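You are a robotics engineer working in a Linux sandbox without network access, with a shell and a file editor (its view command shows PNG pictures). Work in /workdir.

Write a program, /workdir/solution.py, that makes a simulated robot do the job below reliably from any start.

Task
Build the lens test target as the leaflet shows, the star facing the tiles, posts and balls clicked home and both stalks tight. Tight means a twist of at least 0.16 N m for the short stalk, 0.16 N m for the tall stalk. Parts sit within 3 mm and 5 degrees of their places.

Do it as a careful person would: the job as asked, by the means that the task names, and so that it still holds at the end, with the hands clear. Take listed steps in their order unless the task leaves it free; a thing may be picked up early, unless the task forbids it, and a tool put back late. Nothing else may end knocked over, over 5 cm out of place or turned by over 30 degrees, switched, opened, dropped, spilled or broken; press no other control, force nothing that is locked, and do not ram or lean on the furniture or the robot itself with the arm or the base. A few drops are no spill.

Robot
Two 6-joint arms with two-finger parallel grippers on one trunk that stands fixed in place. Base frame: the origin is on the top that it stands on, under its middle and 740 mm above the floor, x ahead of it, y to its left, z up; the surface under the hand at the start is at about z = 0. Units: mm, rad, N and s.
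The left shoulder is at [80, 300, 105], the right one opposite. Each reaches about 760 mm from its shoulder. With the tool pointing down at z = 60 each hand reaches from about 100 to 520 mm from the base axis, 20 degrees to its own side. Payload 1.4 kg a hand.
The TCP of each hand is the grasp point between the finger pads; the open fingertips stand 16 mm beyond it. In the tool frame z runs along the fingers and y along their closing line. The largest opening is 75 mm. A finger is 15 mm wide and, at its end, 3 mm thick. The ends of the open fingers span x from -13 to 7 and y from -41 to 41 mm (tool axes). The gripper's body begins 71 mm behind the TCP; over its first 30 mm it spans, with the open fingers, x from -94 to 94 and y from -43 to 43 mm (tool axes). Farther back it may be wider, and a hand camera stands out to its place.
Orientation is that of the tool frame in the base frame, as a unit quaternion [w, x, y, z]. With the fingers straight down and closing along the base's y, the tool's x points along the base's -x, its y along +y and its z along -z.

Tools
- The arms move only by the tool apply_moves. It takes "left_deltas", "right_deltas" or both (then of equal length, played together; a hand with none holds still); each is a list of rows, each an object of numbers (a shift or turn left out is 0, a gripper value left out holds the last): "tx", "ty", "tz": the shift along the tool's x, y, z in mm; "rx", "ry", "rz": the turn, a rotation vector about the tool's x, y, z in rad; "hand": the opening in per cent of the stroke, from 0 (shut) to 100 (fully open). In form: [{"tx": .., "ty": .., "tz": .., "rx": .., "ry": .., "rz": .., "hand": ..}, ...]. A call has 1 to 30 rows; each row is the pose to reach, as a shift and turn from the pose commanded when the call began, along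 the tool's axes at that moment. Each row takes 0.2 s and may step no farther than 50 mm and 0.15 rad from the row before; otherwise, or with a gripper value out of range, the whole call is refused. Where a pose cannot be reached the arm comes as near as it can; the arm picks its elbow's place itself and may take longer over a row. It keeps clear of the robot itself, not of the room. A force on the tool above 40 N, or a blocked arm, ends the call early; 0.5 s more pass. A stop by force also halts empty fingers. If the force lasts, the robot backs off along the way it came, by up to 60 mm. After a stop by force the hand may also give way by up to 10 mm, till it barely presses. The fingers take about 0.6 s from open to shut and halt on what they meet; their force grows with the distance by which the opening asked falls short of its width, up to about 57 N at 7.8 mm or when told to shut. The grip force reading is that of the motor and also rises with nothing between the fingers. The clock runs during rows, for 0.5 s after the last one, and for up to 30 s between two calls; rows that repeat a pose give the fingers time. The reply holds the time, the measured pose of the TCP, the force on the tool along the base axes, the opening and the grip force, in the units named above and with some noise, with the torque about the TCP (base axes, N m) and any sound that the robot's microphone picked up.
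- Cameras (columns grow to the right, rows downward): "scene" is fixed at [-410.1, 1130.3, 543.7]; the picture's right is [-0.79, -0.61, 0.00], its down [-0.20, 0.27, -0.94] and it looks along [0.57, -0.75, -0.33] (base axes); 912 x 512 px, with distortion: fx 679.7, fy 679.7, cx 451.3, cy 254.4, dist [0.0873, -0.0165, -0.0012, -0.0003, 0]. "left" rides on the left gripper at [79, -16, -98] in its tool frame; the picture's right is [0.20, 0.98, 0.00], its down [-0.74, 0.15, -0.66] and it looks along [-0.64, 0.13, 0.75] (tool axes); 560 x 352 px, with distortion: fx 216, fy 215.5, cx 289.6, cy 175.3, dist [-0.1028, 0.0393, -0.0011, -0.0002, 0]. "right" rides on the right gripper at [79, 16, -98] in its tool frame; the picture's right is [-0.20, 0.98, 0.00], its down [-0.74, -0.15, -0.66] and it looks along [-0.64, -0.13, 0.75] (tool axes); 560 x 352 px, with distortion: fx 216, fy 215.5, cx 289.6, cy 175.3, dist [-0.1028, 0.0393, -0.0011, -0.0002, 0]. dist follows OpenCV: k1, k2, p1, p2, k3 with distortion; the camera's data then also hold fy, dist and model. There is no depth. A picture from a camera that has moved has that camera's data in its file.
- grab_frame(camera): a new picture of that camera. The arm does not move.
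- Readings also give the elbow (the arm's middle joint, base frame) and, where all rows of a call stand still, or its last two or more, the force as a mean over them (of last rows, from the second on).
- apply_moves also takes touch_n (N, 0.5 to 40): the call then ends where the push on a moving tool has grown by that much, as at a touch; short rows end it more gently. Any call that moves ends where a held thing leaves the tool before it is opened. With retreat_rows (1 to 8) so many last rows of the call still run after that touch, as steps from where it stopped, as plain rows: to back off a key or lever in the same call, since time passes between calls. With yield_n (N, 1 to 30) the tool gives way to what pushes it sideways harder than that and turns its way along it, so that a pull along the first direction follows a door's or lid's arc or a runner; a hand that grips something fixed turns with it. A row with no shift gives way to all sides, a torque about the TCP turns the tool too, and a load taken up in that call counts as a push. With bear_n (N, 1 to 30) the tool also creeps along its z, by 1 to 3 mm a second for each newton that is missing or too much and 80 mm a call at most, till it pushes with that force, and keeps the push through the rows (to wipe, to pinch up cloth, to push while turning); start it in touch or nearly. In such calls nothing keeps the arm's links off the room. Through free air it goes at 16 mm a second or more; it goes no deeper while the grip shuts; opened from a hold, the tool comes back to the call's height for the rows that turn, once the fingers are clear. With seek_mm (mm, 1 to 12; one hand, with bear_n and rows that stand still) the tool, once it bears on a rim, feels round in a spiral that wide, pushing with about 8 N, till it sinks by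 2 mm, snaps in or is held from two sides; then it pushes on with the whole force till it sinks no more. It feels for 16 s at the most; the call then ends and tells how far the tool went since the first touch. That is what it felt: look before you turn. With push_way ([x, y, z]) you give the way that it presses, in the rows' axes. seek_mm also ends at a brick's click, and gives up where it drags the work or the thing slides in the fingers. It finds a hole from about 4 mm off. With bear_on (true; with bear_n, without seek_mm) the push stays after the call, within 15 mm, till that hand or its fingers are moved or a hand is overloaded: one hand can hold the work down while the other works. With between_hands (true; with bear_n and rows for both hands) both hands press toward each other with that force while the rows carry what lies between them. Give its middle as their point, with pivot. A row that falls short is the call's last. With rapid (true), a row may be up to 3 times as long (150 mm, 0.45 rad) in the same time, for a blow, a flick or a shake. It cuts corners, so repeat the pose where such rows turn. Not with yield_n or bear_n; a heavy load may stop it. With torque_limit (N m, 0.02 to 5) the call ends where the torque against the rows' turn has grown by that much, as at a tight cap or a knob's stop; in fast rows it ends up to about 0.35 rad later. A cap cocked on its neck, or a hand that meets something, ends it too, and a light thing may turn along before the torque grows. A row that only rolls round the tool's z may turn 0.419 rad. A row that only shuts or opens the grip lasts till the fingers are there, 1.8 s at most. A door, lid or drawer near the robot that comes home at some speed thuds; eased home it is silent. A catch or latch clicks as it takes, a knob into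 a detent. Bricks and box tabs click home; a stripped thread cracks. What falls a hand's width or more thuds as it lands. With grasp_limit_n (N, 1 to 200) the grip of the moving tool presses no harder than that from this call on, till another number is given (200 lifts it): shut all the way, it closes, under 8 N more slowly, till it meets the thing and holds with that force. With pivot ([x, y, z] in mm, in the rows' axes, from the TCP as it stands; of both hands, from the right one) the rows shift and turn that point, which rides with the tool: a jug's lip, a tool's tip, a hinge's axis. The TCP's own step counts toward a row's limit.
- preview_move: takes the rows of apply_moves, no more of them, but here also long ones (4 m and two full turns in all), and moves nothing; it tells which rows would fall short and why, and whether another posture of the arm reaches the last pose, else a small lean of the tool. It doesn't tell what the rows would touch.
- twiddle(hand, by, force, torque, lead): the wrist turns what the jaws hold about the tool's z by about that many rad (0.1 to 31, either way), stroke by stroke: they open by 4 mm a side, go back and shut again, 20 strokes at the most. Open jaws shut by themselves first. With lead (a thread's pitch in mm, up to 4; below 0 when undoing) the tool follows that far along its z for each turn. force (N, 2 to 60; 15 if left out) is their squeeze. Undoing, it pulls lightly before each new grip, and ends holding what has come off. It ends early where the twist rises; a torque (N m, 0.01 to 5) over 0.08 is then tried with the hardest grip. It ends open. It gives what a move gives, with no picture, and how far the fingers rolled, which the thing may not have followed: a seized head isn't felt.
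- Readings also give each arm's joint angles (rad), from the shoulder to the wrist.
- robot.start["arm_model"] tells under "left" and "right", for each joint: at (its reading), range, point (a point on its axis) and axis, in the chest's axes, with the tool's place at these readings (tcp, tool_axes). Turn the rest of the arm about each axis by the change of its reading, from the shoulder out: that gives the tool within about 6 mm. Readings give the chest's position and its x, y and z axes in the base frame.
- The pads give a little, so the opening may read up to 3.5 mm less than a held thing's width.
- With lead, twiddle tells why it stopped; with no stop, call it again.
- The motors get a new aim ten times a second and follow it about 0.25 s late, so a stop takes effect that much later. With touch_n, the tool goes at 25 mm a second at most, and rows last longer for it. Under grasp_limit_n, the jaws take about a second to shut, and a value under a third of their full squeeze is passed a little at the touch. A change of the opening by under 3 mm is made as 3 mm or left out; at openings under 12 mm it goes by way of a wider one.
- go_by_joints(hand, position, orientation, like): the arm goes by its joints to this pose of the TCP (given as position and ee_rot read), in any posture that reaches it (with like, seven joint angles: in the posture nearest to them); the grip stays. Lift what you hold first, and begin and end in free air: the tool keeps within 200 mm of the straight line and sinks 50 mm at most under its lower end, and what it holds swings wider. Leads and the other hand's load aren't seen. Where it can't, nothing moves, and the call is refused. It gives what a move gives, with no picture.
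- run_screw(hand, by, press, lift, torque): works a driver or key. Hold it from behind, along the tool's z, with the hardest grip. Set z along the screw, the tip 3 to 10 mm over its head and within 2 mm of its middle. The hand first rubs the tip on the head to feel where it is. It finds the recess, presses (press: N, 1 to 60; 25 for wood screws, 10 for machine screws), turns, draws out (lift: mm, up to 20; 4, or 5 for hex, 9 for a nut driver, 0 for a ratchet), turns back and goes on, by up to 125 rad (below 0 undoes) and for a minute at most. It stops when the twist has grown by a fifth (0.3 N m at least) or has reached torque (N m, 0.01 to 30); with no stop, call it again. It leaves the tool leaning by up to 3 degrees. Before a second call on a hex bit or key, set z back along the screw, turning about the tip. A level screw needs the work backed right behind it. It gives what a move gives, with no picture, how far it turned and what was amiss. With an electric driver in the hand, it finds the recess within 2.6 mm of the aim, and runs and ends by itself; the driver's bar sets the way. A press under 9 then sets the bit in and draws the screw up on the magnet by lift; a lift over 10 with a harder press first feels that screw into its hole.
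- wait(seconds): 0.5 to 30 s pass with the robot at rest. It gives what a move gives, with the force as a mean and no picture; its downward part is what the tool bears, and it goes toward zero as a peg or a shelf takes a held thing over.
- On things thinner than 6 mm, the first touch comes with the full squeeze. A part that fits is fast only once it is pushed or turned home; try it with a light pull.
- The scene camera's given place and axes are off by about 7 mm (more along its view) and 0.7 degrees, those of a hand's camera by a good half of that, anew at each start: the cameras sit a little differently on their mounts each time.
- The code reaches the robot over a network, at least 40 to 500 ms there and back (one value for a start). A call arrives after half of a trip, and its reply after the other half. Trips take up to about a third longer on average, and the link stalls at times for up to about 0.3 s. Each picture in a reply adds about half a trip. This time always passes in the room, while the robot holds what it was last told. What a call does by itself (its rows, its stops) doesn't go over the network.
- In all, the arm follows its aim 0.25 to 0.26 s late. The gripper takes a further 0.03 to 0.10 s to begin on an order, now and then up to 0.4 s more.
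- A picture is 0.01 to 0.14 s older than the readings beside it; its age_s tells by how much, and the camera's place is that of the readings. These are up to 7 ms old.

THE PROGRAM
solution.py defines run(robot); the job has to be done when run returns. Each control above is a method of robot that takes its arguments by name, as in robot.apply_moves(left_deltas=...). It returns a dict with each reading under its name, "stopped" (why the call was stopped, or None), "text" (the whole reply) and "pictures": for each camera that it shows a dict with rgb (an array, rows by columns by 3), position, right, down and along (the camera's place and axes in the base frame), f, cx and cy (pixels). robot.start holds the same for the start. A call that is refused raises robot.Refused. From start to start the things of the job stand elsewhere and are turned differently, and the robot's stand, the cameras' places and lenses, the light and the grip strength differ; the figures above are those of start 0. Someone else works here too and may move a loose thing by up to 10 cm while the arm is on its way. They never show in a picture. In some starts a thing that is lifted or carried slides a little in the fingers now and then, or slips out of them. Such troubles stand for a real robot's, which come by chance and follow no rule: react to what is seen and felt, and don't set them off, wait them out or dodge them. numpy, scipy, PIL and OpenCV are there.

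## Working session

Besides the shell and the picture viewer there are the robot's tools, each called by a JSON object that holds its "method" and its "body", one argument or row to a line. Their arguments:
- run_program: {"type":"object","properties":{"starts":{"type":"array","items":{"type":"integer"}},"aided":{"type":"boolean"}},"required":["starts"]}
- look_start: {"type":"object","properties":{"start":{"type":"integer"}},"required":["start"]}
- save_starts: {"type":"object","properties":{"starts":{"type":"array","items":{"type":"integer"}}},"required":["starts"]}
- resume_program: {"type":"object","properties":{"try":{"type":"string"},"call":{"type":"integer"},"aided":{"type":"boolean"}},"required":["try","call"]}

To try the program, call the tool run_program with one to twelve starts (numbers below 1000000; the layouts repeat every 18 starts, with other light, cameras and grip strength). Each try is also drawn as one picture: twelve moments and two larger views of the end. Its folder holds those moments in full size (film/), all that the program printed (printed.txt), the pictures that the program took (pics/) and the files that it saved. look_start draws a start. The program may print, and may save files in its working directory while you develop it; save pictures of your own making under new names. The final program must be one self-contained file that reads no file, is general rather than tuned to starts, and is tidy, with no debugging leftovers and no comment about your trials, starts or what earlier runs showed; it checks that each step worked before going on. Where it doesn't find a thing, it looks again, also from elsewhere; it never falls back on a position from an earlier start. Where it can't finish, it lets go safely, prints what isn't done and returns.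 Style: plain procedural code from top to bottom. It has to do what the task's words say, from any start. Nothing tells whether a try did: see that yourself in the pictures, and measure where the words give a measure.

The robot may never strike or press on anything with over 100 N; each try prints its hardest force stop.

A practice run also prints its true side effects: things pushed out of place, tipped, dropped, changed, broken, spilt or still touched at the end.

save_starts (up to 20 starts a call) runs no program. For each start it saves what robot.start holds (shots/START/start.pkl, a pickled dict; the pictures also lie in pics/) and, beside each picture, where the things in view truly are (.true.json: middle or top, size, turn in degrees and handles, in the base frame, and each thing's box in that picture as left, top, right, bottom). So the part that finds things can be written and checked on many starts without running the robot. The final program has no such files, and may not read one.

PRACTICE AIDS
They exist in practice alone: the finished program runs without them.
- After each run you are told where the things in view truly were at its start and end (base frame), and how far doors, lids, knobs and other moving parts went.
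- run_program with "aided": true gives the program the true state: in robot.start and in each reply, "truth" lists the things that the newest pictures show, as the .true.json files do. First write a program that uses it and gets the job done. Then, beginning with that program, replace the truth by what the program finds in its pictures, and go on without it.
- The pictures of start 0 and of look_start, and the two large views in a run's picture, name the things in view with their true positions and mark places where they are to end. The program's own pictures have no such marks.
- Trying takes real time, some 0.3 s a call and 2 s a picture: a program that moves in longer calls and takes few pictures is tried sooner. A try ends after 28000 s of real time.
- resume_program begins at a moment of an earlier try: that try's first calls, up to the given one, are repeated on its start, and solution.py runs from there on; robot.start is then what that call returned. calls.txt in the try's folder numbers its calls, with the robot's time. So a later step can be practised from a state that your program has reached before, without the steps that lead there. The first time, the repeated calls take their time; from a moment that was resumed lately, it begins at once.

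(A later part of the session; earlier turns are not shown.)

```bash
cd /workdir/src; cat 88_finish.py 90_run.py
```

```text
# ---------------------------------------------------------------- checking a part and making it fast

def sits_home(world, part, views):
    """Whether the views show the part in its place; None if they show too little of that place."""
    seat, screens = nearest_alike(part, world.base @ part.seat, part.at), known_things(world, part)

    def near(at):
        miss = gap(at @ pose(part.form.centre), nearest_alike(part, seat, at) @ pose(part.form.centre))
        trace("miss", part.name, miss / [1, 1, 1, DEG, DEG, DEG])  # dev
        return np.linalg.norm(miss[:3]) < 3 and np.linalg.norm(miss[3:]) < 5 * DEG

    if part.kind == "chart":
        seen = fit_print(views, seat, screens)
        if seen: trace("seated", part.name, seen.support, seen.count, view=views[0], items=[(part.form, seen.at)])  # dev
        return seen and bool(seen.support > 0.5 and near(seen.at))
    home = fit_shape(part.form, seat, views, (3, 2, 2), belief(0.6, 0.8), None, screens, 0.5)
    if home.count < 25:
        return None
    starts = [home.at] + [nudge(seat, (x, y, ENTRY[part.kind], 0, 0, 0)) for x, y in ((0, 0), (3, 3), (3, -3), (-3, 3), (-3, -3))]
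    free = fits(part.form, starts, views, (6, 4, 3, 2), belief(4, 7), None, screens)
    trace("seated", part.name, home.support, home.count, "free", free.support, view=views[0], items=[(part.form, free.at), (part.form, home.at)])  # dev
    return bool(home.support > 0.48 and (near(free.at) or home.support > 0.75 * free.support))


def check_seated(world, part, views):
    """Makes sure from these anchored views, or in doubt from new ones all round, that a part sits in its place.
    Else it counts as lying loose somewhere near."""
    for _ in range(2):
        if views and sits_home(world, part, views):
            return
        views = look_round(world, part.at[:3, 3])
        anchor(world, views)
    if sits_home(world, part, views) is False:
        part.placed, part.lost, part.last = False, True, part.at[:3, 3]
        raise Failed(f"the {part.name} does not sit in its place")


def approach(world, part, paths, stations, opening):
    """Brings the better hand up to the best of several paths of tool poses, given in the frame of a part on the base.
    Gives that arm, and that path as the arm's readings have it."""
    arms = list(world.arms.values())
    costs = np.array([strain(at_rest(world), arm, part, part.at @ stations, np.full(len(paths), opening)) for arm in arms])
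    costs += 3 * (1 + paths[:, 0, 2, 2]) + world.dice.uniform(0, 0.2, costs.shape)
    which, best = np.unravel_index(costs.argmin(), costs.shape)
    trace("approach", arms[which].name, costs.min(), paths[best, 0, :3, 2])  # dev
    if not np.isfinite(costs.min()):
        raise Failed(f"no hand gets at the {part.name}")
    park(world, arms[1 - which])
    travel(world, arms[which], joints_for(arms[which], backed(part.at @ paths[best, 0], STANDOFF))[0], opening)
    patch = anchor(world, [snap(world, arms[which])])
    return arms[which], inverse(patch) @ part.at @ paths[best]


def push_home(world, part):
    """Presses a post or a ball from above with the fingertips, one on each side of its top, till it clicks."""
    top = (POST_HEIGHT if part.kind == "post" else BALL_MIDDLE + 18) * EZ
    grips = np.array([grip[0] for grip in pinches((0,), 0, [(*top, 14.6, 0)], range(-30, 31, 10))])
    paths = (turned_alike(part, np.eye(4))[:, None] @ grips).reshape(-1, 1, 4, 4)
    arm, (tool,) = approach(world, part, paths, np.concatenate([paths, backed(paths, STANDOFF)], 1), 12)
    snaps = world.snaps
    glide(world, arm, shifted(tool, 6 * EZ))
    settle(world, arm, shifted(tool, 6 * EZ), 1.4)
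    glide(world, arm, tool, 3)
    press(world, arm, tool, carry(tool, (-1, 0, 14.6)), range(4, 37, 4))
    drive_to(world, arm, shifted(tool, 25 * EZ), 12)
    part.fast = world.snaps > snaps
    if not part.fast:
        check_seated(world, part, [])
        raise Failed(f"the {part.name} does not click home")


def tighten(world, part):
    """Takes a stalk by its knurled foot and turns it in small steps, till the twist shows that it is tight."""
    grips = np.array([grip[0] for grip in pinches((0,), FOOT_WIDTH, [(0, 0, 9, 9, 0)], range(-40, 41, 10))])
    grips = grips[room(carry(grips, BODY_SPHERES[:, :3]), BODY_SPHERES[:, 3], [(part.form, np.eye(4))]) > 8]
    steps, opening = spin(EZ, -np.arange(16) * 3 * DEG), FOOT_WIDTH + 12
    paths = (turned_alike(part, np.eye(4))[:, None, None] @ steps @ grips[:, None]).reshape(-1, len(steps), 4, 4)
    stations = np.concatenate([paths[:, ::5], backed(paths[:, ::5], 18), backed(paths[:, ::15], STANDOFF)], 1)
    arm, path = approach(world, part, paths, stations, opening)
    rows = joints_for(arm, path)[0]
    pinch(world, arm, path[0], FOOT_WIDTH, part.name)
    for _ in range(10):
        set_fingers(world, arm, opening)
        drive(world, arm, rows[0], 2)
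        idle = np.mean([drive(world, arm, row, 2)[arm.name + "_moment"][2] for row in rows[1:3]])
        set_fingers(world, arm, 0)
        twists = []
        while len(twists) < len(rows) - 3 and max(twists, default=0) < 2 * TIGHT:
            twists.append(drive(world, arm, rows[3 + len(twists)], 2)[arm.name + "_moment"][2] - idle)
        set_fingers(world, arm, opening)
        trace("twists", idle, np.array(twists) * 100)  # dev
        part.fast = max(twists) >= 2 * TIGHT or np.median(twists) > 1.25 * TIGHT
        if part.fast:
            break
        send(world, arm, rows[-3::-2], start=arm.aim)
    glide(world, arm, backed(tool_now(arm), 30))
    if not part.fast:
        raise Failed(f"the {part.name} does not get tight")
    print(f"The {part.name} took a twist of {max(twists):.2f} N m.")


# ---------------------------------------------------------------- the job

FASTENINGS = {"post": push_home, "ball": push_home, "stalk": tighten}


def holder_of(world, part):
    return next((arm for arm in world.arms.values() if arm.load is part), None)


def move_part(world, part):
    """Takes a part one stage on: into its seat, or to where it can be gripped for that.
    A part that is still held after a mishap gets a new grip: the chart from the other hand, any other on the table."""
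    for arm in world.arms.values():
        calibrate(arm)
    arm, spot = holder_of(world, part), None
    afresh = arm is not None
    if not afresh:
        if part.at is None or part.lost:
            find(world, part)
        plan = plan_for(world, part)
        trace("PLAN", part.name, plan.arm.name, plan.cost, "spot" if plan.spot is not None else "meet" if plan.passing else "direct", plan.grip[:3, 3], plan.grip[:3, 2])  # dev
        take(world, part, plan)
        arm, spot = hand_over(world, plan.arm, plan.passing) if plan.passing else plan.arm, plan.spot
    elif part.kind == "chart":
        arm, afresh = hand_over(world, arm, new_meeting(world, arm)), False
    (cost,), (seat,) = seat_costs(at_rest(world), arm, part, holding(arm))
    park(world, world.arms[OTHER[arm.name]])
    if afresh or spot is not None or not np.isfinite(cost):
        if part.kind != "chart":
            set_down(world, arm, spot)
        return
    insert(world, arm, seat)
    let_go(world, arm)
    part.placed, part.at, part.lost = True, nearest_alike(part, world.base @ part.seat, seat), False
    if not part.fast:
        views = [snap(world, one) for one in world.arms.values() if one is arm or not is_parked(one)]
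        anchor(world, views)
        check_seated(world, part, views)


def build_in(world, part):
    """Puts a part in its place and makes it fast, starting over after each mishap."""
    for _ in range(10):
        _save(world, part.name)  # dev
        try:
            if not part.placed:
                move_part(world, part)
            if part.placed and not part.fast and part.kind in FASTENINGS:
                FASTENINGS[part.kind](world, part)
            if part.placed:
                return
        except (Failed, world.robot.Refused) as trouble:
            print(f"While working on the {part.name}: {trouble}.")
            trace("TROUBLE", part.name, trouble)  # dev
    raise Failed(f"the {part.name} could not be put in")


def survey(world):
    """Finds the base and the parts."""
    rise(world)
    views = [view for arm in world.arms.values() for view in tour(world, arm)]
    park(world, world.arms["right"])
    take_stock(world, views)
    take_stock_again(world, views + [view for hand in ("right", "left") for view in study_base(world, world.arms[hand])])


def stand_clear(world):
    """Puts down whatever the hands still hold and parks both arms."""
    for arm in world.arms.values():
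        with contextlib.suppress(Failed, world.robot.Refused):
            if arm.load:
                set_down(world, arm, None)
        with contextlib.suppress(Failed, world.robot.Refused):
            park(world, arm)


def inspect(world):
    """Looks at the finished target from all round, and tells whether the parts that only rest in it are still there."""
    views = look_round(world, carry(world.base, 30 * EZ))
    anchor(world, views)
    for part in world.parts:
        if not part.fast:
            with contextlib.suppress(Failed):
                check_seated(world, part, views)
    return all(part.placed for part in world.parts)


def run(robot):
    world = new_world(robot)
    try:
        survey(world)
        for _ in range(2):
            for part in world.parts:
                build_in(world, part)
            if inspect(world):
                break
    except (Failed, robot.Refused) as trouble:
        print(f"Stopped: {trouble}.")
    stand_clear(world)
    missing = [part.name for part in world.parts if not part.placed or part.kind in FASTENINGS and not part.fast]
    print("Not done: " + ", ".join(missing) + "." if missing else "The lens test target is built.")
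```

```bash
cd /workdir/src; cat 80_plan.py 84_take.py
```

```text
# ---------------------------------------------------------------- choosing grips

# For each kind of part: how far above its seat it first meets the base or what stands on it.
ENTRY = {"tile": POCKET, "post": SOCKET_HEIGHT, "chart": POST_HEIGHT - GROOVE_FOOT, "rail": 13, "ramp": POCKET,
         "stalk": STUD_HEIGHT, "ball": 9}
HOVER, LIFT, STANDOFF = 12.0, 25.0, 40.0
LOOSE_GAP, WIDE_GAP, NARROW_GAP, RELEASE_GAP = 22.0, 16.0, 8.0, 7.0
CHART_DROPS = (0, 15, 30, 45)


def pinches(azimuths, width, points, pitches, cost=0.0):
    """Grips that close across z on each point (x, y, z, how far along the fingers it lies, cost).
    At azimuth 0 they close along y; the fingers are pitched from straight down by each angle."""
    grips = []
    for azimuth, point, pitch, flip in itertools.product(azimuths, points, pitches, (0, np.pi)):
        rot = turn(azimuth * DEG * EZ) @ turn(pitch * DEG * EY) @ DOWN @ turn(flip * EZ)
        grips.append((pose(point[:3], rot) @ pose([1, 0, -point[3]]), width, cost + point[4] + (pitch / 70) ** 2))
    return grips


def grip_list(part):
    steep = range(-90, 91, 15)
    if part.kind == "tile":
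        return pinches((0, 90), 27.9, [(0, 0, 14.5, 11, 0), (0, 0, 12.5, 11, 0.3), (0, 0, 16, 10.5, 0.3)], range(-40, 41, 10))
    if part.kind == "post":
        points = [(0, 0, z, 3, cost) for z, cost in ((108, 0.3), (90, 0), (70, 0), (50, 0))]
        return pinches((0,), 19.8, points, steep, 0.2) + pinches((90,), 16, points, steep)
    if part.kind == "chart":
        points = [(0, y, z, 5, (y / 70) ** 2 + (90 - z) / 80) for y in range(-66, 67, 22) for z in (90, 70, 50, 25)]
        return pinches((90,), 4, points, range(-110, 111, 10))
    if part.kind == "rail":
        points = [(0, y, z, 11, (y / 50) ** 2 + (z - 7) / 4) for y in range(-66, 67, 22) for z in (7, 9.5)]
        return pinches((90,), 20, points, range(-70, 71, 10))
    if part.kind == "ramp":
        return pinches((0,), 35.8, [(10, 0, 28, 5, 0), (25, 0, 38, 5, 0.2), (-5, 0, 22, 7, 0.3)], range(-75, 76, 15))
    if part.kind == "stalk":
        top, across = part.form.high[2] - 9, [side * angle for side in (1, -1) for angle in range(30, 141, 10)]
        return (pinches((0, 90), 12.9, [(0, 0, z, 5, abs(top - 13 - z) / 30) for z in np.arange(top - 13, 31, -15)], (0,))
                + pinches((0,), 12.9, [(0, 0, z, along, (along - 8) / 8) for z in (29, top - 9) for along in (8, 11.5)], across)
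                + pinches((0,), FOOT_WIDTH, [(0, 0, 7, 7, 0)], across))
    return pinches((0,), 37.9, [(0, 0, BALL_MIDDLE, 4, 0), (0, 0, BALL_MIDDLE, 9, 0.3)], range(-90, 91, 10))


def grips_of(part):
    """The part's grips as arrays: tool pose in the part's frame, width and cost."""
    if not hasattr(part, "grips"):
        at, width, cost = (np.array(column) for column in zip(*grip_list(part)))
        keep = room(carry(at, BODY_SPHERES[:, :3]), BODY_SPHERES[:, 3], [(part.form, np.eye(4))]) > 8
        part.grips = Record(at=at[keep], width=width[keep], cost=cost[keep], ease=0.0)
    return part.grips


def backed(tool, distance):
    return tool @ pose(-distance * EZ)


def turned_alike(part, at):
    """The poses in which the part fills the same place."""
    return at @ spin(EZ, np.arange(part.turns) * 2 * np.pi / part.turns)


def strain(world, arm, part, stations, openings, ease=0.0):
    """The cost of visiting each row of tool poses at its opening; inf where that is impossible.
    With ease, so many mm less room are asked for."""
    joints, margin = joints_for(arm, stations)
    margin = margin.min(1)
    cost = np.where(margin > 0.04 - 0.015 * ease, 3 * np.clip(1 - margin / 0.25, 0, 1) ** 2, np.inf)
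    others = obstacles_for(world, arm, part)[len(world.floors):]

    def batches():
        for opening in np.unique(openings):
            rows = np.flatnonzero(np.isfinite(cost) & (openings == opening))
            for first in range(0, len(rows), 100):
                yield rows[first:first + 100], hand_spheres(arm.name, opening)

    for rows, spheres in batches():
        low = room(carry(stations[rows, 0], spheres[:, :3]), spheres[:, 3] + 7 * (spheres[:, 3] > 10), world.floors, 4)
        cost[rows] += np.where(low > 0.3 - ease, 0.8 * (1 - low / 4) ** 2, np.inf)
    for rows, spheres in batches():
        side = arm_room(arm, joints[rows], spheres, others, 12).min(1)
        cost[rows] += np.where(side > 1 - ease / 2, 4 * (1 - side / 12) ** 3, np.inf)
    return cost


def cheapest(costs, poses):
    """For each grip, the least of its costs over several poses, and that pose."""
    best = costs.argmin(0)
    return costs[best, np.arange(costs.shape[1])], poses[best]


def pick_poses(world, part, at, loosely):
    """The poses that grips may assume for a part that lies so, and their costs. Closing fingers true up a slight twist."""
    if part.form.round_z and tilt(at) < 0.3:
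        return turned_alike(part, at)[::2], 0
    if part.form.round_z:
        at = at @ spin(EZ, np.arctan2(-at[2, 1], -at[2, 0]))
    if part.kind == "chart":
        return at @ spin(EY, np.array([0, -2, -4]) * DEG), np.array([0, 0.5, 1.5])
    if not loosely:
        return at[None], 0
    twists = unit(world.dice.normal(size=(80, 3))) * np.linspace(0.1, 0.6, 80)[:, None]
    return at @ pose(part.form.centre, turn(twists)) @ pose(-part.form.centre), 20 * (twists ** 2).sum(1)


def pick_costs(world, arm, part, at, spare, loosely=False):
    """For each grip: the cost of taking the part with the fingers so much wider than it, and the pose that this assumes."""
    grips, (poses, extra) = grips_of(part), pick_poses(world, part, at, loosely)
    tools = (poses[:, None] @ grips.at).reshape(-1, 4, 4)
    stations = np.stack([tools, backed(tools, 15), backed(tools, STANDOFF), shifted(tools, LIFT * EZ)], 1)
    costs = strain(world, arm, part, stations, np.tile(grips.width + spare, len(poses)))
    costs += 6 * tools[:, 2, 1] ** 2 + 0.5 * (1 + tools[:, 2, 2]) + (spare < WIDE_GAP)
    for hand, tool in part.shunned:
        costs += 4 * (hand == arm.name) * np.exp(-((gap(tools, tool) / [40, 40, 40, 0.4, 0.4, 0.4]) ** 2).sum(1))
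    return cheapest(costs.reshape(len(poses), -1) + np.reshape(extra, (-1, 1)), poses)


def put_costs(world, arm, part, grips, poses, hover):
    """For each of the poses and each grip: the cost of lowering the part there from so high, and leaving it."""
    tools = (poses[:, None] @ grips.at).reshape(-1, 4, 4)
    hover = np.repeat(hover * np.ones(len(poses)), len(grips.at))[:, None] * EZ
    stations = np.stack([tools, shifted(tools, hover / 2), shifted(tools, hover), backed(tools, 30)], 1)
    return strain(world, arm, part, stations, np.tile(grips.width + RELEASE_GAP, len(poses)), grips.ease).reshape(len(poses), -1)


def seat_costs(world, arm, part, grips):
    """For each grip: the cost of seating the part, and the pose in which it is let go."""
    seats, drops = turned_alike(part, world.base @ part.seat), np.array(CHART_DROPS if part.kind == "chart" else [0])
    seats = shifted(seats, drops[:, None] * EZ)
    usable = (grips.at[:, 2, 2] < -0.99) | (part.kind != "stalk")
    costs = np.full((len(seats), len(usable)), np.inf)
    if usable.any():
        chosen = Record(at=grips.at[usable], width=grips.width[usable], ease=grips.ease)
        costs[:, usable] = put_costs(world, arm, part, chosen, seats, ENTRY[part.kind] + HOVER - drops)
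    return cheapest(costs + drops[:, None] / 12 + grips.cost, seats)


def free_spots(world, part, rest):
    """Poses on the open mat or table in which the part could be put down, in random order."""
    others, lying = world.fixtures + known_things(world, part), resting(part.form, rest)
    for _ in range(1500):
        place = np.r_[world.dice.uniform((150, -450), (480, 450)), 0]
        at = pose(place + floor_at(world, place) * EZ, turn(world.dice.uniform(0, 2 * np.pi) * EZ)) @ lying
        spheres = part_spheres(part.form, at)
        round_it = (spheres[:, None, :3] + ring(8, 0, count=4)).reshape(-1, 3)
        if np.ptp(floor_at(world, round_it)) == 0 and room(spheres[None, :, :3], spheres[:, 3], others)[0] > 20:
            yield at


def standoff(part, grip):
    """How far a hand has to draw back from a grip to be clear of the part."""
    backs = np.arange(STANDOFF, 131, 10)
    fingertips = carry(backed(grip, backs[:, None]), FINGER_SPHERES[:, :3])
    return backs[np.argmax(room(fingertips, FINGER_SPHERES[:, 3], [(part.form, np.eye(4))], 12))]


def hands_apart(arms, grips, widths):
    """The gap between two hands at two grips of a part, also while they come and go."""
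    hands = [hand_spheres(arm.name, width + WIDE_GAP) for arm, width in zip(arms, widths)]
    near, far = ([carry(backed(grip, back), hand[:, :3]) for hand, grip in zip(hands, grips)] for back in (0, 25))
    return min((cdist(one, two) - hands[0][:, 3:] - hands[1][:, 3]).min() for one, two in (near, (near[0], far[1]), (far[0], near[1])))


def meeting(world, part, arms, grips):
    """A pose in the air in which one hand can pass the part on to the other, and its cost."""
    places = world.dice.uniform((200, -150, 170), (400, 150, 330), (4000, 3))
    poses = pose(places, Rotation.random(len(places), random_state=world.dice).as_matrix()) @ pose(-part.form.centre)
    solved = [joints_for(arm, np.stack([poses @ grip, backed(poses @ grip, standoff(part, grip))], 1)) for arm, grip in zip(arms, grips)]
    margin = np.min([margins.min(1) for _, margins in solved], 0)
    for index in np.argsort(-margin)[:min(12, (margin > 0.1).sum())]:
        rows = [joints[index] for joints, _ in solved]
        gaps = [arm_room(arm, joints, hand_spheres(arm.name, 40, (part.form, inverse(grip))), obstacles_for(world, arm, part)[:-2])
                for arm, joints, grip in zip(arms, rows, grips)]
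        if np.min(gaps) >= 25 and cdist(*[link_centres(arm.name, joints[0]) for arm, joints in zip(arms, rows)]).min() > 150:
            return 3 * np.clip(1 - margin[index] / 0.25, 0, 1) ** 2, poses[index]
    return np.inf, None


def best_meeting(world, part, giver, firsts, totals, bound):
    """The cheapest hand-over that costs less than a bound, if any. totals: the costs of each first grip with each of the part's."""
    arms, best = (giver, world.arms[OTHER[giver.name]]), Record(cost=bound, at=None)
    tries = 16
    for first, second in zip(*np.unravel_index(np.argsort(totals, None)[:2500], totals.shape)):
        if not totals[first, second] < best.cost or not tries:
            break
        grips = (firsts.at[first], part.grips.at[second])
        clear = hands_apart(arms, grips, (firsts.width[first], part.grips.width[second]))
        if clear > 8:
            cost, at = meeting(world, part, arms, grips)
            cost, tries = cost + totals[first, second] + max(0, 20 - clear) / 6, tries - 1
            if cost < best.cost:
                best = Record(cost=cost, at=at, first=first, second=second)
    return best if best.at is not None else None


def best_way(world, part, loosely):
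    """The cheapest way to take a part: straight to its seat, by the other hand, or by a spot on the table."""
    arms, grips, spares = list(world.arms.values()), grips_of(part), (LOOSE_GAP,) if loosely else (WIDE_GAP, NARROW_GAP)
    picks = [[pick_costs(world, arm, part, part.at, spare, loosely) for spare in spares] for arm in arms]
    costs = np.array([[cost for cost, _ in row] for row in picks])
    takes, seats = costs.min(1), np.array([seat_costs(world, arm, part, grips)[0] for arm in arms])

    def way(cost, which, grip, spot=None, passing=None):
        spare = costs[which, :, grip].argmin()
        twist = inverse(part.at) @ picks[which][spare][1][grip]
        return Record(cost=cost, arm=arms[which], grip=twist @ grips.at[grip], width=grips.width[grip],
                      opening=grips.width[grip] + spares[spare], standoff=STANDOFF, spot=spot, passing=passing,
                      grasp=inverse(twist @ grips.at[grip] if part.kind == "ball" else grips.at[grip]))

    def lowest(totals):
        return (totals.min(), *np.unravel_index(totals.argmin(), totals.shape))

    best = way(*lowest(takes + seats))
    for which in range(2) if part.kind not in ("tile", "ball") else ():
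        totals = (takes[which] + grips.cost / 2)[:, None] + seats[1 - which] + 3.5
        passing = best_meeting(world, part, arms[which], grips, totals, best.cost)
        best = way(passing.cost, which, passing.first, passing=passing) if passing else best
    for at in itertools.islice(free_spots(world, part, part.rests[0]), 0 if part.kind == "chart" else 30):
        if best.cost < takes.min() + 6:
            break
        rests = np.array([pick_costs(world, arm, part, at, WIDE_GAP)[0] for arm in arms])
        cost, which, grip = lowest(takes + rests + grips.cost + 4 + (rests + seats).min())
        if cost < best.cost:
            best = way(cost, which, grip, spot=at)
    return best


def at_rest(world):
    """The world as it is when both arms are parked."""
    arms = {hand: Record(**dict(vars(arm), joints=mirrored(hand, PARKED))) for hand, arm in world.arms.items()}
    return Record(**dict(vars(world), arms=arms))


def plan_for(world, part):
    plan = best_way(at_rest(world), part, False)
    if plan.cost > 14 and part.kind not in ("chart", "rail"):
        plan = min(plan, best_way(at_rest(world), part, True), key=lambda way: way.cost)
    if not np.isfinite(plan.cost):
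        raise Failed(f"no grip reaches the {part.name}")
    plan.arm = world.arms[plan.arm.name]
    return plan
# ---------------------------------------------------------------- taking a part

def spot_again(world, arm, part, loose):
    """Fits a part in a new close view and, if it lies loose, makes sure that it still is where it was."""
    view, prior = snap(world, arm), belief((2, 2, 0.6), (1, 1, 6)) if loose else belief(1.2, 1)
    starts = [shifted(part.at, aside * tool_now(arm)[:3, 1]) for aside in (0, -4, 4)]
    result = appraise(world, part, starts, [view], prior, 0.01, rounds=1)
    trace("spot", part.name, result.score, result.score and result.support, result.score and gap(result.at, part.at) / [1, 1, 1, DEG, DEG, DEG], view=view, items=[(part.form, getattr(result, "at", part.at))])  # dev
    if credible(part, result) and np.linalg.norm(carry(result.at, part.form.centre) - carry(part.at, part.form.centre)) < 9:
        part.at = squared(world, part, nearest_alike(part, result.at, part.at))
    elif loose:
        raise Failed(f"the {part.name} is not where it was")


def pinch(world, arm, tool, width, name, back=STANDOFF):
    """Takes the open fingers straight on to a tool pose and shuts them on something so wide. Else they open and draw back.
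    The joints' friction can feel like a touch, so the hand goes on after one for as long as it gets further."""
    opening = arm.width
    glide(world, arm, backed(tool, 24))
    settle(world, arm, backed(tool, 24), 1.6)
    left, before = 24, np.inf
    while 2.5 < left < before - 2:
        touched = glide(world, arm, tool, 5, touch_n=12)["stopped"]
        left, before = (inverse(tool_now(arm)) @ tool)[2, 3] if touched else 0, left
    if left <= 2.5:
        settle(world, arm, tool, 1.6)
        set_fingers(world, arm, 0)
        if max(width - 4.5, 1) < arm.width < width + 2.5:
            return
        set_fingers(world, arm, max(opening, arm.width + RELEASE_GAP))
    glide(world, arm, backed(tool, back))
    raise Failed(f"the fingers did not get the {name}")


def grip(world, part, plan, loose):
    """Goes to a part, looks at it and shuts the fingers on it.
    If that fails, the part counts as lost and the grip is shunned from then on."""
    arm, tool, part.last, part.lost = plan.arm, part.at @ plan.grip, part.at[:3, 3], True
    part.shunned.append((arm.name, tool))
    travel(world, arm, joints_for(arm, backed(tool, plan.standoff))[0], plan.opening)
    spot_again(world, arm, part, loose)
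    tool = part.at @ plan.grip
    pinch(world, arm, tool, plan.width, part.name, plan.standoff)
    part.shunned.pop()
    grasp = pose(-(inverse(tool) @ tool_now(arm))[:3, 3] * [1, 0, 1]) @ spin(EY, -gap(inverse(tool) @ tool_now(arm), np.eye(4))[4])
    arm.load, arm.held_width, part.at, part.lost = part, arm.width, None, False
    arm.grasp = arm.taken = grasp @ plan.grasp


def check_hold(world, arm):
    fit_held(world, arm, [snap(world, arm)], tool_now(arm))
    arm.taken = arm.grasp


def let_go(world, arm, back=30):
    """Opens the fingers a little and draws them back off the part."""
    part, at = arm.load, held_pose(arm)
    set_fingers(world, arm, arm.width + 1 + RELEASE_GAP)
    arm.load = None
    glide(world, arm, backed(tool_now(arm), back))
    return at


def lift(world, arm):
    """Lifts the gripped part. If it jams in its holder, the hand yields to where it has been pulled, and tries again."""
    part, height = arm.load, tool_now(arm)[2, 3] + LIFT
    for _ in range(4):
        drive_to(world, arm, shifted(tool_now(arm), (height - tool_now(arm)[2, 3]) * EZ), 9)
        if tool_now(arm)[2, 3] > height - 10:
            return
        trace("JAM", arm.force, height - tool_now(arm)[2, 3])  # dev
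        drive_to(world, arm, shifted(tool_now(arm), np.clip(0.3 * arm.force * [1, 1, 0], -2, 2) - 3 * EZ), 9)
    part.at, part.lost = let_go(world, arm), True
    raise Failed(f"the {part.name} did not come along")


def take(world, part, plan):
    park(world, world.arms[OTHER[plan.arm.name]])
    grip(world, part, plan, not in_holder(world, part, part.at[:3, 3]))
    lift(world, plan.arm)
    check_hold(world, plan.arm)


def holding(arm):
    """The present grip, as a list of one."""
    return Record(at=inverse(arm.grasp)[None], width=np.array([arm.width + 1]), cost=0, ease=2.5)


def carry_to(world, arm, at):
    travel(world, arm, joints_for(arm, at @ inverse(arm.grasp))[0])


def new_meeting(world, giver):
    """A hand-over from the present grip: if it can be, to a grip with which the other hand can seat the part."""
    part, calm = giver.load, at_rest(world)
    costs = np.minimum(seat_costs(calm, calm.arms[OTHER[giver.name]], part, part.grips)[0], 20 + part.grips.cost)
    passing = best_meeting(calm, part, calm.arms[giver.name], holding(giver), costs[None], np.inf)
    if passing is None:
        raise Failed(f"the other hand cannot take the {part.name}")
    return passing


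def hand_over(world, giver, passing):
    """Passes what one hand holds to the other."""
    part, taker = giver.load, world.arms[OTHER[giver.name]]
    park(world, taker)
    carry_to(world, giver, passing.at)
    check_hold(world, giver)
    part.at, tool, width = nearest_alike(part, held_pose(giver), passing.at), part.grips.at[passing.second], part.grips.width[passing.second]
    try:
        grip(world, part, Record(arm=taker, grip=tool, grasp=inverse(tool), width=width, opening=width + WIDE_GAP,
                                 standoff=standoff(part, tool)), False)
    finally:
        part.at = None
    let_go(world, giver, standoff(part, inverse(giver.grasp)))
    park(world, giver)
    check_hold(world, taker)
    return taker
```

```bash
cd /workdir/src; cat 32_parts.py 10_geometry.py 50_calibration.py
```

```text
# ---------------------------------------------------------------- the parts and their seats on the base

BASE_TOP, MAT_TOP, POCKET = 28.0, 8.0, 7.0
TILE_ROWS = (("black", "grey", "white"), ("yellow", "purple", "teal"), ("blue", "green", "red"))
TILE_PLACES = {colour: (18 - 46 * row, 46 * column - 46) for row, colours in enumerate(TILE_ROWS)
               for column, colour in enumerate(colours)}
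SOCKETS = {"right": (80, -85), "left": (80, 85)}
STUDS = {"short": (-68, 112.6), "tall": (5, 112.6)}
STALK_HEIGHTS = {"short": 45.0, "tall": 80.0}
RAMP_PLACE = (-35, -114)
FOOT_WIDTH, THREAD_LEAD_IN, TIGHT = 25.6, 6.5, 0.16
SOCKET_HEIGHT, STUD_HEIGHT, POST_HEIGHT, GROOVE_FOOT, BALL_MIDDLE = 12.0, 10.0, 118.0, 14.0, 26.4

# Mean and spread of brightness, redness, blueness and roughness (see tints).
COLOURS = {
    "mat": ((0, 0, 0, 0), (0.35, 0.025, 0.03, 0.03)),
    "table": ((-0.1, 0.14, -0.19, 0), (0.35, 0.035, 0.045, 0.03)),
    "white": ((0.18, -0.04, 0.11, 0.02), (0.2, 0.04, 0.05, 0.06)),
    "grey": ((-0.45, -0.04, 0.13, 0.02), (0.25, 0.04, 0.06, 0.05)),
    "black": ((-1.4, -0.02, 0.09, 0.08), (0.45, 0.08, 0.13, 0.12)),
    "yellow": ((-0.15, 0.13, -1.4, 0.02), (0.4, 0.08, 0.35, 0.08)),
    "purple": ((-0.9, 0.62, 0.82, 0.04), (0.4, 0.2, 0.25, 0.1)),
    "teal": ((-0.25, -1.15, 0.19, 0.03), (0.4, 0.35, 0.15, 0.1)),
    "blue": ((-0.85, -0.33, 0.85, 0.04), (0.4, 0.18, 0.25, 0.1)),
    "green": ((-0.35, -0.78, -0.53, 0.03), (0.4, 0.25, 0.2, 0.1)),
    "red": ((-1.1, 1.08, 0.05, 0.04), (0.4, 0.25, 0.18, 0.1)),
    "orange": ((-0.45, 0.59, -0.55, 0.03), (0.35, 0.1, 0.2, 0.08)),
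    "walnut": ((-0.85, 0.28, -0.35, 0.03), (0.35, 0.08, 0.12, 0.06)),
    "brass": ((-0.5, 0.23, -0.95, 0.08), (0.45, 0.08, 0.3, 0.08)),
    "steel": ((-0.5, 0, 0.02, 0.06), (0.3, 0.04, 0.05, 0.06)),
    "mirror": ((-0.38, 0.01, 0.03, 0.11), (0.35, 0.06, 0.1, 0.04)),
    "scale": ((0.12, -0.03, 0.09, 0.07), (0.35, 0.05, 0.07, 0.08)),
    "print": ((-0.35, -0.02, 0.08, 0.09), (0.3, 0.03, 0.04, 0.07)),
}

BASE = shape([block((-100, 100), (-150, 150), (-16.3, 0), 0.4, spacing=6, shade=1)]
             + [block((x - 12.3, x + 12.3), (y - 14.4, y + 14.4), (0, SOCKET_HEIGHT), 0.5, spacing=4) for x, y in SOCKETS.values()]
             + [drum([(0, 2.9), (STUD_HEIGHT, 2.9)], place) for place in STUDS.values()],
             [rim(oblong(x, y, 0, 29.4, 29.4), POCKET) for x, y in TILE_PLACES.values()]
             + [rim(oblong(*RAMP_PLACE, 0, 101.3, 37.3), POCKET)]
             + [rim(oblong(x, y, SOCKET_HEIGHT, 16.9, 21), SOCKET_HEIGHT) for x, y in SOCKETS.values()])
MAT = shape([block((-185, 135), (-420, 420), (-BASE_TOP, MAT_TOP - BASE_TOP), spacing=8)])
LEAFLET = shape([solid([(x + 0.28 * z, y, z - BASE_TOP) for x in (143, 260) for y in (-205, 205) for z in (0, 285)], spacing=500)])
# Other things may lie on the table beyond the ends of the mat.
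OUTSKIRTS = shape([block((-200, 400), y, (-BASE_TOP, 60), spacing=5000) for y in ((-1200, -570), (570, 1200))])
TABLE = shape([block((-2000, 2000), (-2000, 2000), (-500, 0), spacing=5000)])
HOLDER_PLACES = {"right post": (40, -265), "left post": (40, -200), "star chart": (102, -270)}
HOLDERS = shape([block((x - a, x + a), (y - b, y + b), (MAT.high[2], MAT.high[2] + height), 0.4)
                 for (x, y), (a, b, height) in zip(HOLDER_PLACES.values(), [(14, 15.5, 11.5)] * 2 + [(7.5, 87.5, 14)])])

TILES = {colour: shape([block((-13.95, 13.95), (-13.95, 13.95), (0, 17.9), 0.8, colour=colour)]) for colour in TILE_PLACES}
POST = shape([block(x, (-9.9, 9.9), (0, POST_HEIGHT), 0.4, spacing=4, colour="steel") for x in ((2.65, 8), (-8, -2.65))]
             + [block((-3, 3), (-4.8, 4.8), (0, POST_HEIGHT - 0.1), spacing=8, colour="steel"),
                drum([(POST_HEIGHT - 1, 3), (129.3, 3), (130.8, 1.8)])])
# The chart's face as it is seen, from its middle, and the black patches on it: the star's spokes and the broader bars.
FACE = pose((-2, 0, 51), np.array([-EY, EZ, -EX]).T)
INK = ([carry(spin(EZ, -spoke * 15 * DEG), np.array([(9.5, 0, 0), (9.42, -1.24, 0), (43.5, -5.73, 0), (43.9, 0, 0)]))
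        for spoke in range(24)]
       + [oblong(x, y, 0, 20.7, width) for x in (-56.25, 56.25)
          for y, width in ((39, 4.9), (27.7, 4.9), (16.8, 3.9), (7.8, 3.9), (-0.7, 2.9), (-7.5, 2.9))])
CHART = shape([block((-2, 2), (-79, 79), (0, 102), 0.4, spacing=3, colour="print")], [mark(carry(FACE, patch), -1, 6) for patch in INK])
RAIL = shape([block((-10, 10), (-100, 100), (0, 12), 0.5, spacing=3, colour="orange")],
             [rim(ring(3.7, 12, (0, y), 16), 12) for y in (-85, 85)])
SLOPE = pose((0, 0, 43.2), turn(-np.arctan(0.503) * EY))
RAMP = shape([prism([(-49.9, 0), (49.9, 0), (49.9, 68.2), (-49.9, 18)], 18.05, spacing=3),
              prism([(-49, 0), (49, 0), (49, 45), (-49, 2)], 17.8, spacing=None, colour="walnut"),
              prism([(-49, 18), (-47, 15), (49, 63), (49, 67)], 15, spacing=None, colour="scale")],
             [mark(carry(SLOPE, oblong(0.5, 0, 0.4, 109.3, 32.6)), 1)]
             + [mark(carry(SLOPE, oblong(0.5 + 25.05 * line, -7, 0.4, 1.25, 14)), -1) for line in range(-2, 3)])
STALKS = {kind: shape([drum([(0, 12.8), (14, 12.8)], bevel=0.5, colour=colour), drum([(13, 6.45), (top, 6.45)], colour=colour),
                       drum([(top - 1, 3), (top + 7.7, 3), (top + 8.9, 2)])], round_z=True)
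          for (kind, top), colour in zip(STALK_HEIGHTS.items(), ("brass", "black"))}
BALLS = {colour: shape([globe(BALL_MIDDLE * EZ, 18.95, colour), drum([(0, 9), (14, 9)], colour="black")], round_z=True)
         for colour in ("mirror", "grey")}


def new_part(kind, name, form, seat, rests, turns):
    """seat: its pose on the base. rests: the tilts (rotation vectors in degrees) in which it can lie.
    turns: in how many ways about z it fits its seat."""
    return Record(kind=kind, name=name, form=form, seat=pose(seat), rests=pose(rot=turn(np.array(rests) * DEG)), turns=turns,
                  at=None, last=None, lost=False, shunned=[], placed=False, fast=False)


def new_parts():
    """The parts in the order of the leaflet."""
    upright, over_x, over_y = (0, 0, 0), (90, 0, 0), (0, 90, 0)
    parts = [new_part("tile", colour + " tile", TILES[colour], (x, y, -POCKET), [upright, over_x], 4)
             for colour, (x, y) in TILE_PLACES.items()]
    parts += [new_part("post", side + " post", POST, (x, y, 0), [upright, over_x, over_y], 2) for side, (x, y) in SOCKETS.items()]
    x = SOCKETS["left"][0]
    parts += [new_part("chart", "star chart", CHART, (x, 0, GROOVE_FOOT), [upright], 1),
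              new_part("rail", "rail", RAIL, (x, 0, POST_HEIGHT), [upright, over_y], 2),
              new_part("ramp", "ramp", RAMP, (*RAMP_PLACE, -POCKET), [upright, over_x, (-90, 0, 0)], 1)]
    parts += [new_part("stalk", kind + " stalk", STALKS[kind], (x, y, 0), [upright, (0, lying, 0)], 24)
              for (kind, (x, y)), lying in zip(STUDS.items(), (101.5, 95.5))]
    parts += [new_part("ball", colour + " ball", BALLS[colour], (*STUDS[kind], STALK_HEIGHTS[kind]), [(0, 77, 0), upright], 24)
              for colour, kind in zip(BALLS, STUDS)]
    return parts
"""Builds the lens test target: tiles, posts, star chart, rail, ramp, stalks and balls, in the leaflet's order.

Poses are 4x4 matrices, lengths are in mm and angles in rad. The hand cameras fit edge models of the
parts; the target base serves as the gauge against which the soft arms' readings are corrected.
"""
import contextlib
import functools
import itertools
from types import SimpleNamespace as Record

import cv2
import numpy as np
from scipy.spatial import ConvexHull
from scipy.spatial.distance import cdist
from scipy.spatial.transform import Rotation

DEG = np.pi / 180
EX, EY, EZ = np.eye(3)
SIDE = {"left": 1, "right": -1}
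OTHER = {"left": "right", "right": "left"}


class Failed(Exception):
    """A step did not work; the text says why."""


class NoWay(Failed):
    """An arm has no clear way to a pose, and has not moved."""


# ---------------------------------------------------------------- poses

def unit(v):
    return v / (np.linalg.norm(v, axis=-1, keepdims=True) + 1e-12)


def turn(rotvec):
    """Rotation matrices of rotation vectors."""
    rotvec = np.asarray(rotvec, float)
    return Rotation.from_rotvec(rotvec.reshape(-1, 3)).as_matrix().reshape(rotvec.shape[:-1] + (3, 3))


def pose(place=(0, 0, 0), rot=np.eye(3)):
    place = np.asarray(place, float)
    out = np.zeros(np.broadcast_shapes(place.shape[:-1], rot.shape[:-2]) + (4, 4))
    out[..., :3, :3], out[..., :3, 3], out[..., 3, 3] = rot, place, 1
    return out


def spin(axis, angle):
    """Poses turned about an axis through the origin."""
    return pose(rot=turn(np.multiply.outer(angle, axis)))


def inverse(at):
    rot = np.swapaxes(at[..., :3, :3], -1, -2)
    return pose(-(rot @ at[..., :3, 3:])[..., 0], rot)


def carry(at, points):
    """Points given in the frame of a pose, in the outer frame."""
    points = np.asarray(points, float)
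    shift = at[..., :3, 3] if points.ndim == 1 else at[..., None, :3, 3]
    return points @ np.swapaxes(at[..., :3, :3], -1, -2) + shift


def nudge(at, step):
    """A pose shifted by step[:3] and turned about its own origin by step[3:], both in outer axes."""
    step = np.asarray(step, float)
    return pose(at[..., :3, 3] + step[..., :3], turn(step[..., 3:]) @ at[..., :3, :3])


def gap(goal, at):
    """The step that nudges one pose onto another."""
    rot = goal[..., :3, :3] @ np.swapaxes(at[..., :3, :3], -1, -2)
    rotvec = Rotation.from_matrix(rot.reshape(-1, 3, 3)).as_rotvec().reshape(rot.shape[:-2] + (3,))
    return np.concatenate([goal[..., :3, 3] - at[..., :3, 3], rotvec], -1)


def shifted(at, shift):
    return pose(shift) @ at


def swing(start, end):
    """The smallest rotation that takes one direction to another."""
    axis = np.cross(unit(start), unit(end))
    angle = np.arctan2(np.linalg.norm(axis, axis=-1), (unit(start) * unit(end)).sum(-1))
    return turn(unit(axis) * angle[..., None])


def heading(at):
    return np.arctan2(at[1, 0], at[0, 0])


def tilt(at):
    return np.arccos(np.clip(at[..., 2, 2], -1, 1))


# ---------------------------------------------------------------- arm kinematics

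JOINT_LOW = np.array([-2.58, -1.535, 0.035, -1.535, -1.535, -2.059])
JOINT_HIGH = np.array([2.58, 2.059, 3.054, 1.535, 1.535, 2.059])
WRIST_TO_TCP = np.array([44.0, 0.0, 166.3])
DOWN = np.diag([-1.0, 1.0, -1.0])


def arm_foot(hand):
    return np.array([60.0, 300.0 * SIDE[hand], 0.0])


def arm_chain(hand, joints):
    """Tool pose, and a point and the axis of each joint."""
    yaw, pitch = joints[..., :1], np.cumsum(joints[..., 1:4], -1)[..., None]
    out, across = np.cos(yaw) * EX + np.sin(yaw) * EY, np.cos(yaw) * EY - np.sin(yaw) * EX
    along = np.sin(pitch) * out[..., None, :] + np.cos(pitch) * EZ
    above = np.sin(pitch) * EZ - np.cos(pitch) * out[..., None, :]
    foot = arm_foot(hand) + 105 * EZ + 0 * out
    shoulder = foot + 20 * out
    elbow = shoulder + 264 * along[..., 0, :]
    knuckle = elbow + 245 * along[..., 1, :] + 60 * above[..., 1, :]
    wrist = knuckle + 74 * along[..., 2, :]
    rot = np.stack([above[..., 2, :], across, -along[..., 2, :]], -1)
    rot = rot @ turn(joints[..., 4:5] * EX) @ turn(joints[..., 5:] * EZ) @ DOWN
    points = np.stack([foot, shoulder, elbow, knuckle, wrist, wrist], -2)
    axes = np.stack([EZ + 0 * out, across, across, across, above[..., 2, :], -rot[..., 2]], -2)
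    return pose(wrist + rot @ WRIST_TO_TCP, rot), points, axes


def arm_solve(hand, tool):
    """Joints for tool poses, and how far they keep from their ends (below 0: out of reach)."""
    wrist = carry(tool, -WRIST_TO_TCP) - arm_foot(hand) - 105 * EZ
    yaw = np.arctan2(wrist[..., 1], wrist[..., 0])
    rot = turn(-yaw[..., None] * EZ) @ tool[..., :3, :3] @ DOWN
    pitch = np.arctan2(rot[..., 0, 2], rot[..., 2, 2])
    out = np.hypot(wrist[..., 0], wrist[..., 1]) - 20 + 74 * np.sin(pitch)
    up = wrist[..., 2] + 74 * np.cos(pitch)
    fore = np.hypot(245, 60)
    stretch = (out ** 2 + up ** 2 - 264 ** 2 - fore ** 2) / (2 * 264 * fore)
    bend = np.arccos(np.clip(stretch, -1, 1))
    shoulder = np.arctan2(out, up) - np.arctan2(fore * np.sin(bend), 264 + fore * np.cos(bend))
    elbow = bend + np.arctan2(60, 245)
    joints = np.stack([yaw, shoulder, elbow, (pitch - shoulder - elbow) % (2 * np.pi) - np.pi,
                       np.arcsin(np.clip(-rot[..., 1, 2], -1, 1)), np.arctan2(rot[..., 1, 0], rot[..., 1, 1])], -1)
    margin = np.minimum(joints - JOINT_LOW, JOINT_HIGH - joints).min(-1)
    return joints, np.minimum(margin, np.minimum(0.4 * (bend - 0.3), 0.5 * (1.35 - np.abs(joints[..., 4]))))


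def read_joints(hand, reply):
    angle, side = reply[hand + "_joint angles"], SIDE[hand]
    coarse = np.array([-side * angle[0], angle[1], angle[3], angle[4], side * (angle[5] - np.pi / 2), side * angle[6]])
    tool = arm_chain(hand, coarse)[0]
    tool[:3, 3] = reply[hand + "_position"]
    fine = arm_solve(hand, tool)[0]
    return fine if np.abs(fine - coarse).max() < 0.01 else coarse


# The readings' errors: offset of the arm's foot (6), of the joints (6) and of the gripper (6),
# sag of each joint under its load (6) and play of the first joint (1).
FAULT_SPREAD = np.r_[8, 8, 3, np.array([0.5, 1, 1, 1, 0.8, 0.8, 2, 2, 2.5]) * DEG, 1.5, 1.5, 1.5,
                     np.array([0.4, 0.4, 0.4, 0.01, 0.1, 0.15, 0.6, 0.7, 0.01, 0.12]) * DEG]


def joint_loads(hand, joints):
    """Rough gravity torques on the joints in N m."""
    tool, points, axes = arm_chain(hand, joints)
    centres = np.concatenate([(points[..., 1:4, :] + points[..., 2:5, :]) / 2,
                              carry(tool, [[-44, 0, -160], [-30, 0, -90]])], -2)
    weights = np.triu(np.ones((6, 5)), -1) * np.array([1.5, 1.0, 0.45, 0.4, 0.7]) * 9.81e-3
    lever = weights @ centres - weights.sum(1)[:, None] * points
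    return (np.cross(lever, -EZ) * axes).sum(-1)


def joint_faults(arm, joints, play):
    return arm.fault[6:12] + arm.fault[18:24] * joint_loads(arm.name, joints) + arm.fault[24] * play * np.eye(6)[0]


def mounts(arm):
    """The corrections of the arm's foot (outer frame) and of its gripper (tool frame)."""
    foot = pose(arm_foot(arm.name))
    return nudge(foot, arm.fault[:6]) @ inverse(foot), nudge(np.eye(4), arm.fault[12:18])


def true_tool(arm, joints, play=0.0):
    """Where the tool truly is at these joint readings."""
    foot, gripper = mounts(arm)
    return foot @ arm_chain(arm.name, joints + joint_faults(arm, joints, play))[0] @ gripper


def joints_for(arm, tool, play=0.0):
    """The joint readings that truly give these tool poses, and their margin."""
    foot, gripper = mounts(arm)
    joints, margin = arm_solve(arm.name, inverse(foot) @ tool @ inverse(gripper))
    joints = joints - joint_faults(arm, joints, play)
    return joints, np.minimum(margin, np.minimum(joints - JOINT_LOW, JOINT_HIGH - joints).min(-1))


def fault_slopes(arm, joints, play, point):
    """How the true pose at a point on the hand changes with each of the faults."""
    tool, points, axes = arm_chain(arm.name, joints + joint_faults(arm, joints, play))

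    def hinge(origin, axis):
        return np.hstack([np.cross(axis, point - origin), axis])

    def slide(axis):
        return np.hstack([axis, 0 * axis])

    own, rows = tool[:3, :3].T, hinge(points, axes)
    return np.vstack([slide(np.eye(3)), hinge(arm_foot(arm.name), np.eye(3)), rows, slide(own), hinge(tool[:3, 3], own),
                      rows * joint_loads(arm.name, joints)[:, None], rows[:1] * play]).T




# ---------------------------------------------------------------- calibrating the arms

def camera_pose(arm, joints, play):
    return true_tool(arm, joints, play) @ arm.mount


ARM_NOISE = np.linalg.inv(belief(0.4, 0.1))


def calibrate(arm):
    """Finds the faults of an arm's readings that best explain its sightings of the base."""
    for _ in range(3):
        info, pull = np.diag(FAULT_SPREAD ** -2.0), -arm.fault / FAULT_SPREAD ** 2
        for sight in arm.sightings:
            camera = camera_pose(arm, sight.joints, sight.play)
            miss = gap(sight.base, camera @ sight.seen)
            lever = carried_over(sight.base[:3, 3] - camera[:3, 3])
            trust = np.linalg.inv(sight.noise + lever @ ARM_NOISE @ lever.T)
            trust = trust / (1 + miss @ trust @ miss / 40)
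            slopes = fault_slopes(arm, sight.joints, sight.play, sight.base[:3, 3])
            info, pull = info + slopes.T @ trust @ slopes, pull + slopes.T @ trust @ miss
        arm.doubt = np.linalg.inv(info)
        arm.fault = arm.fault + arm.doubt @ pull
```

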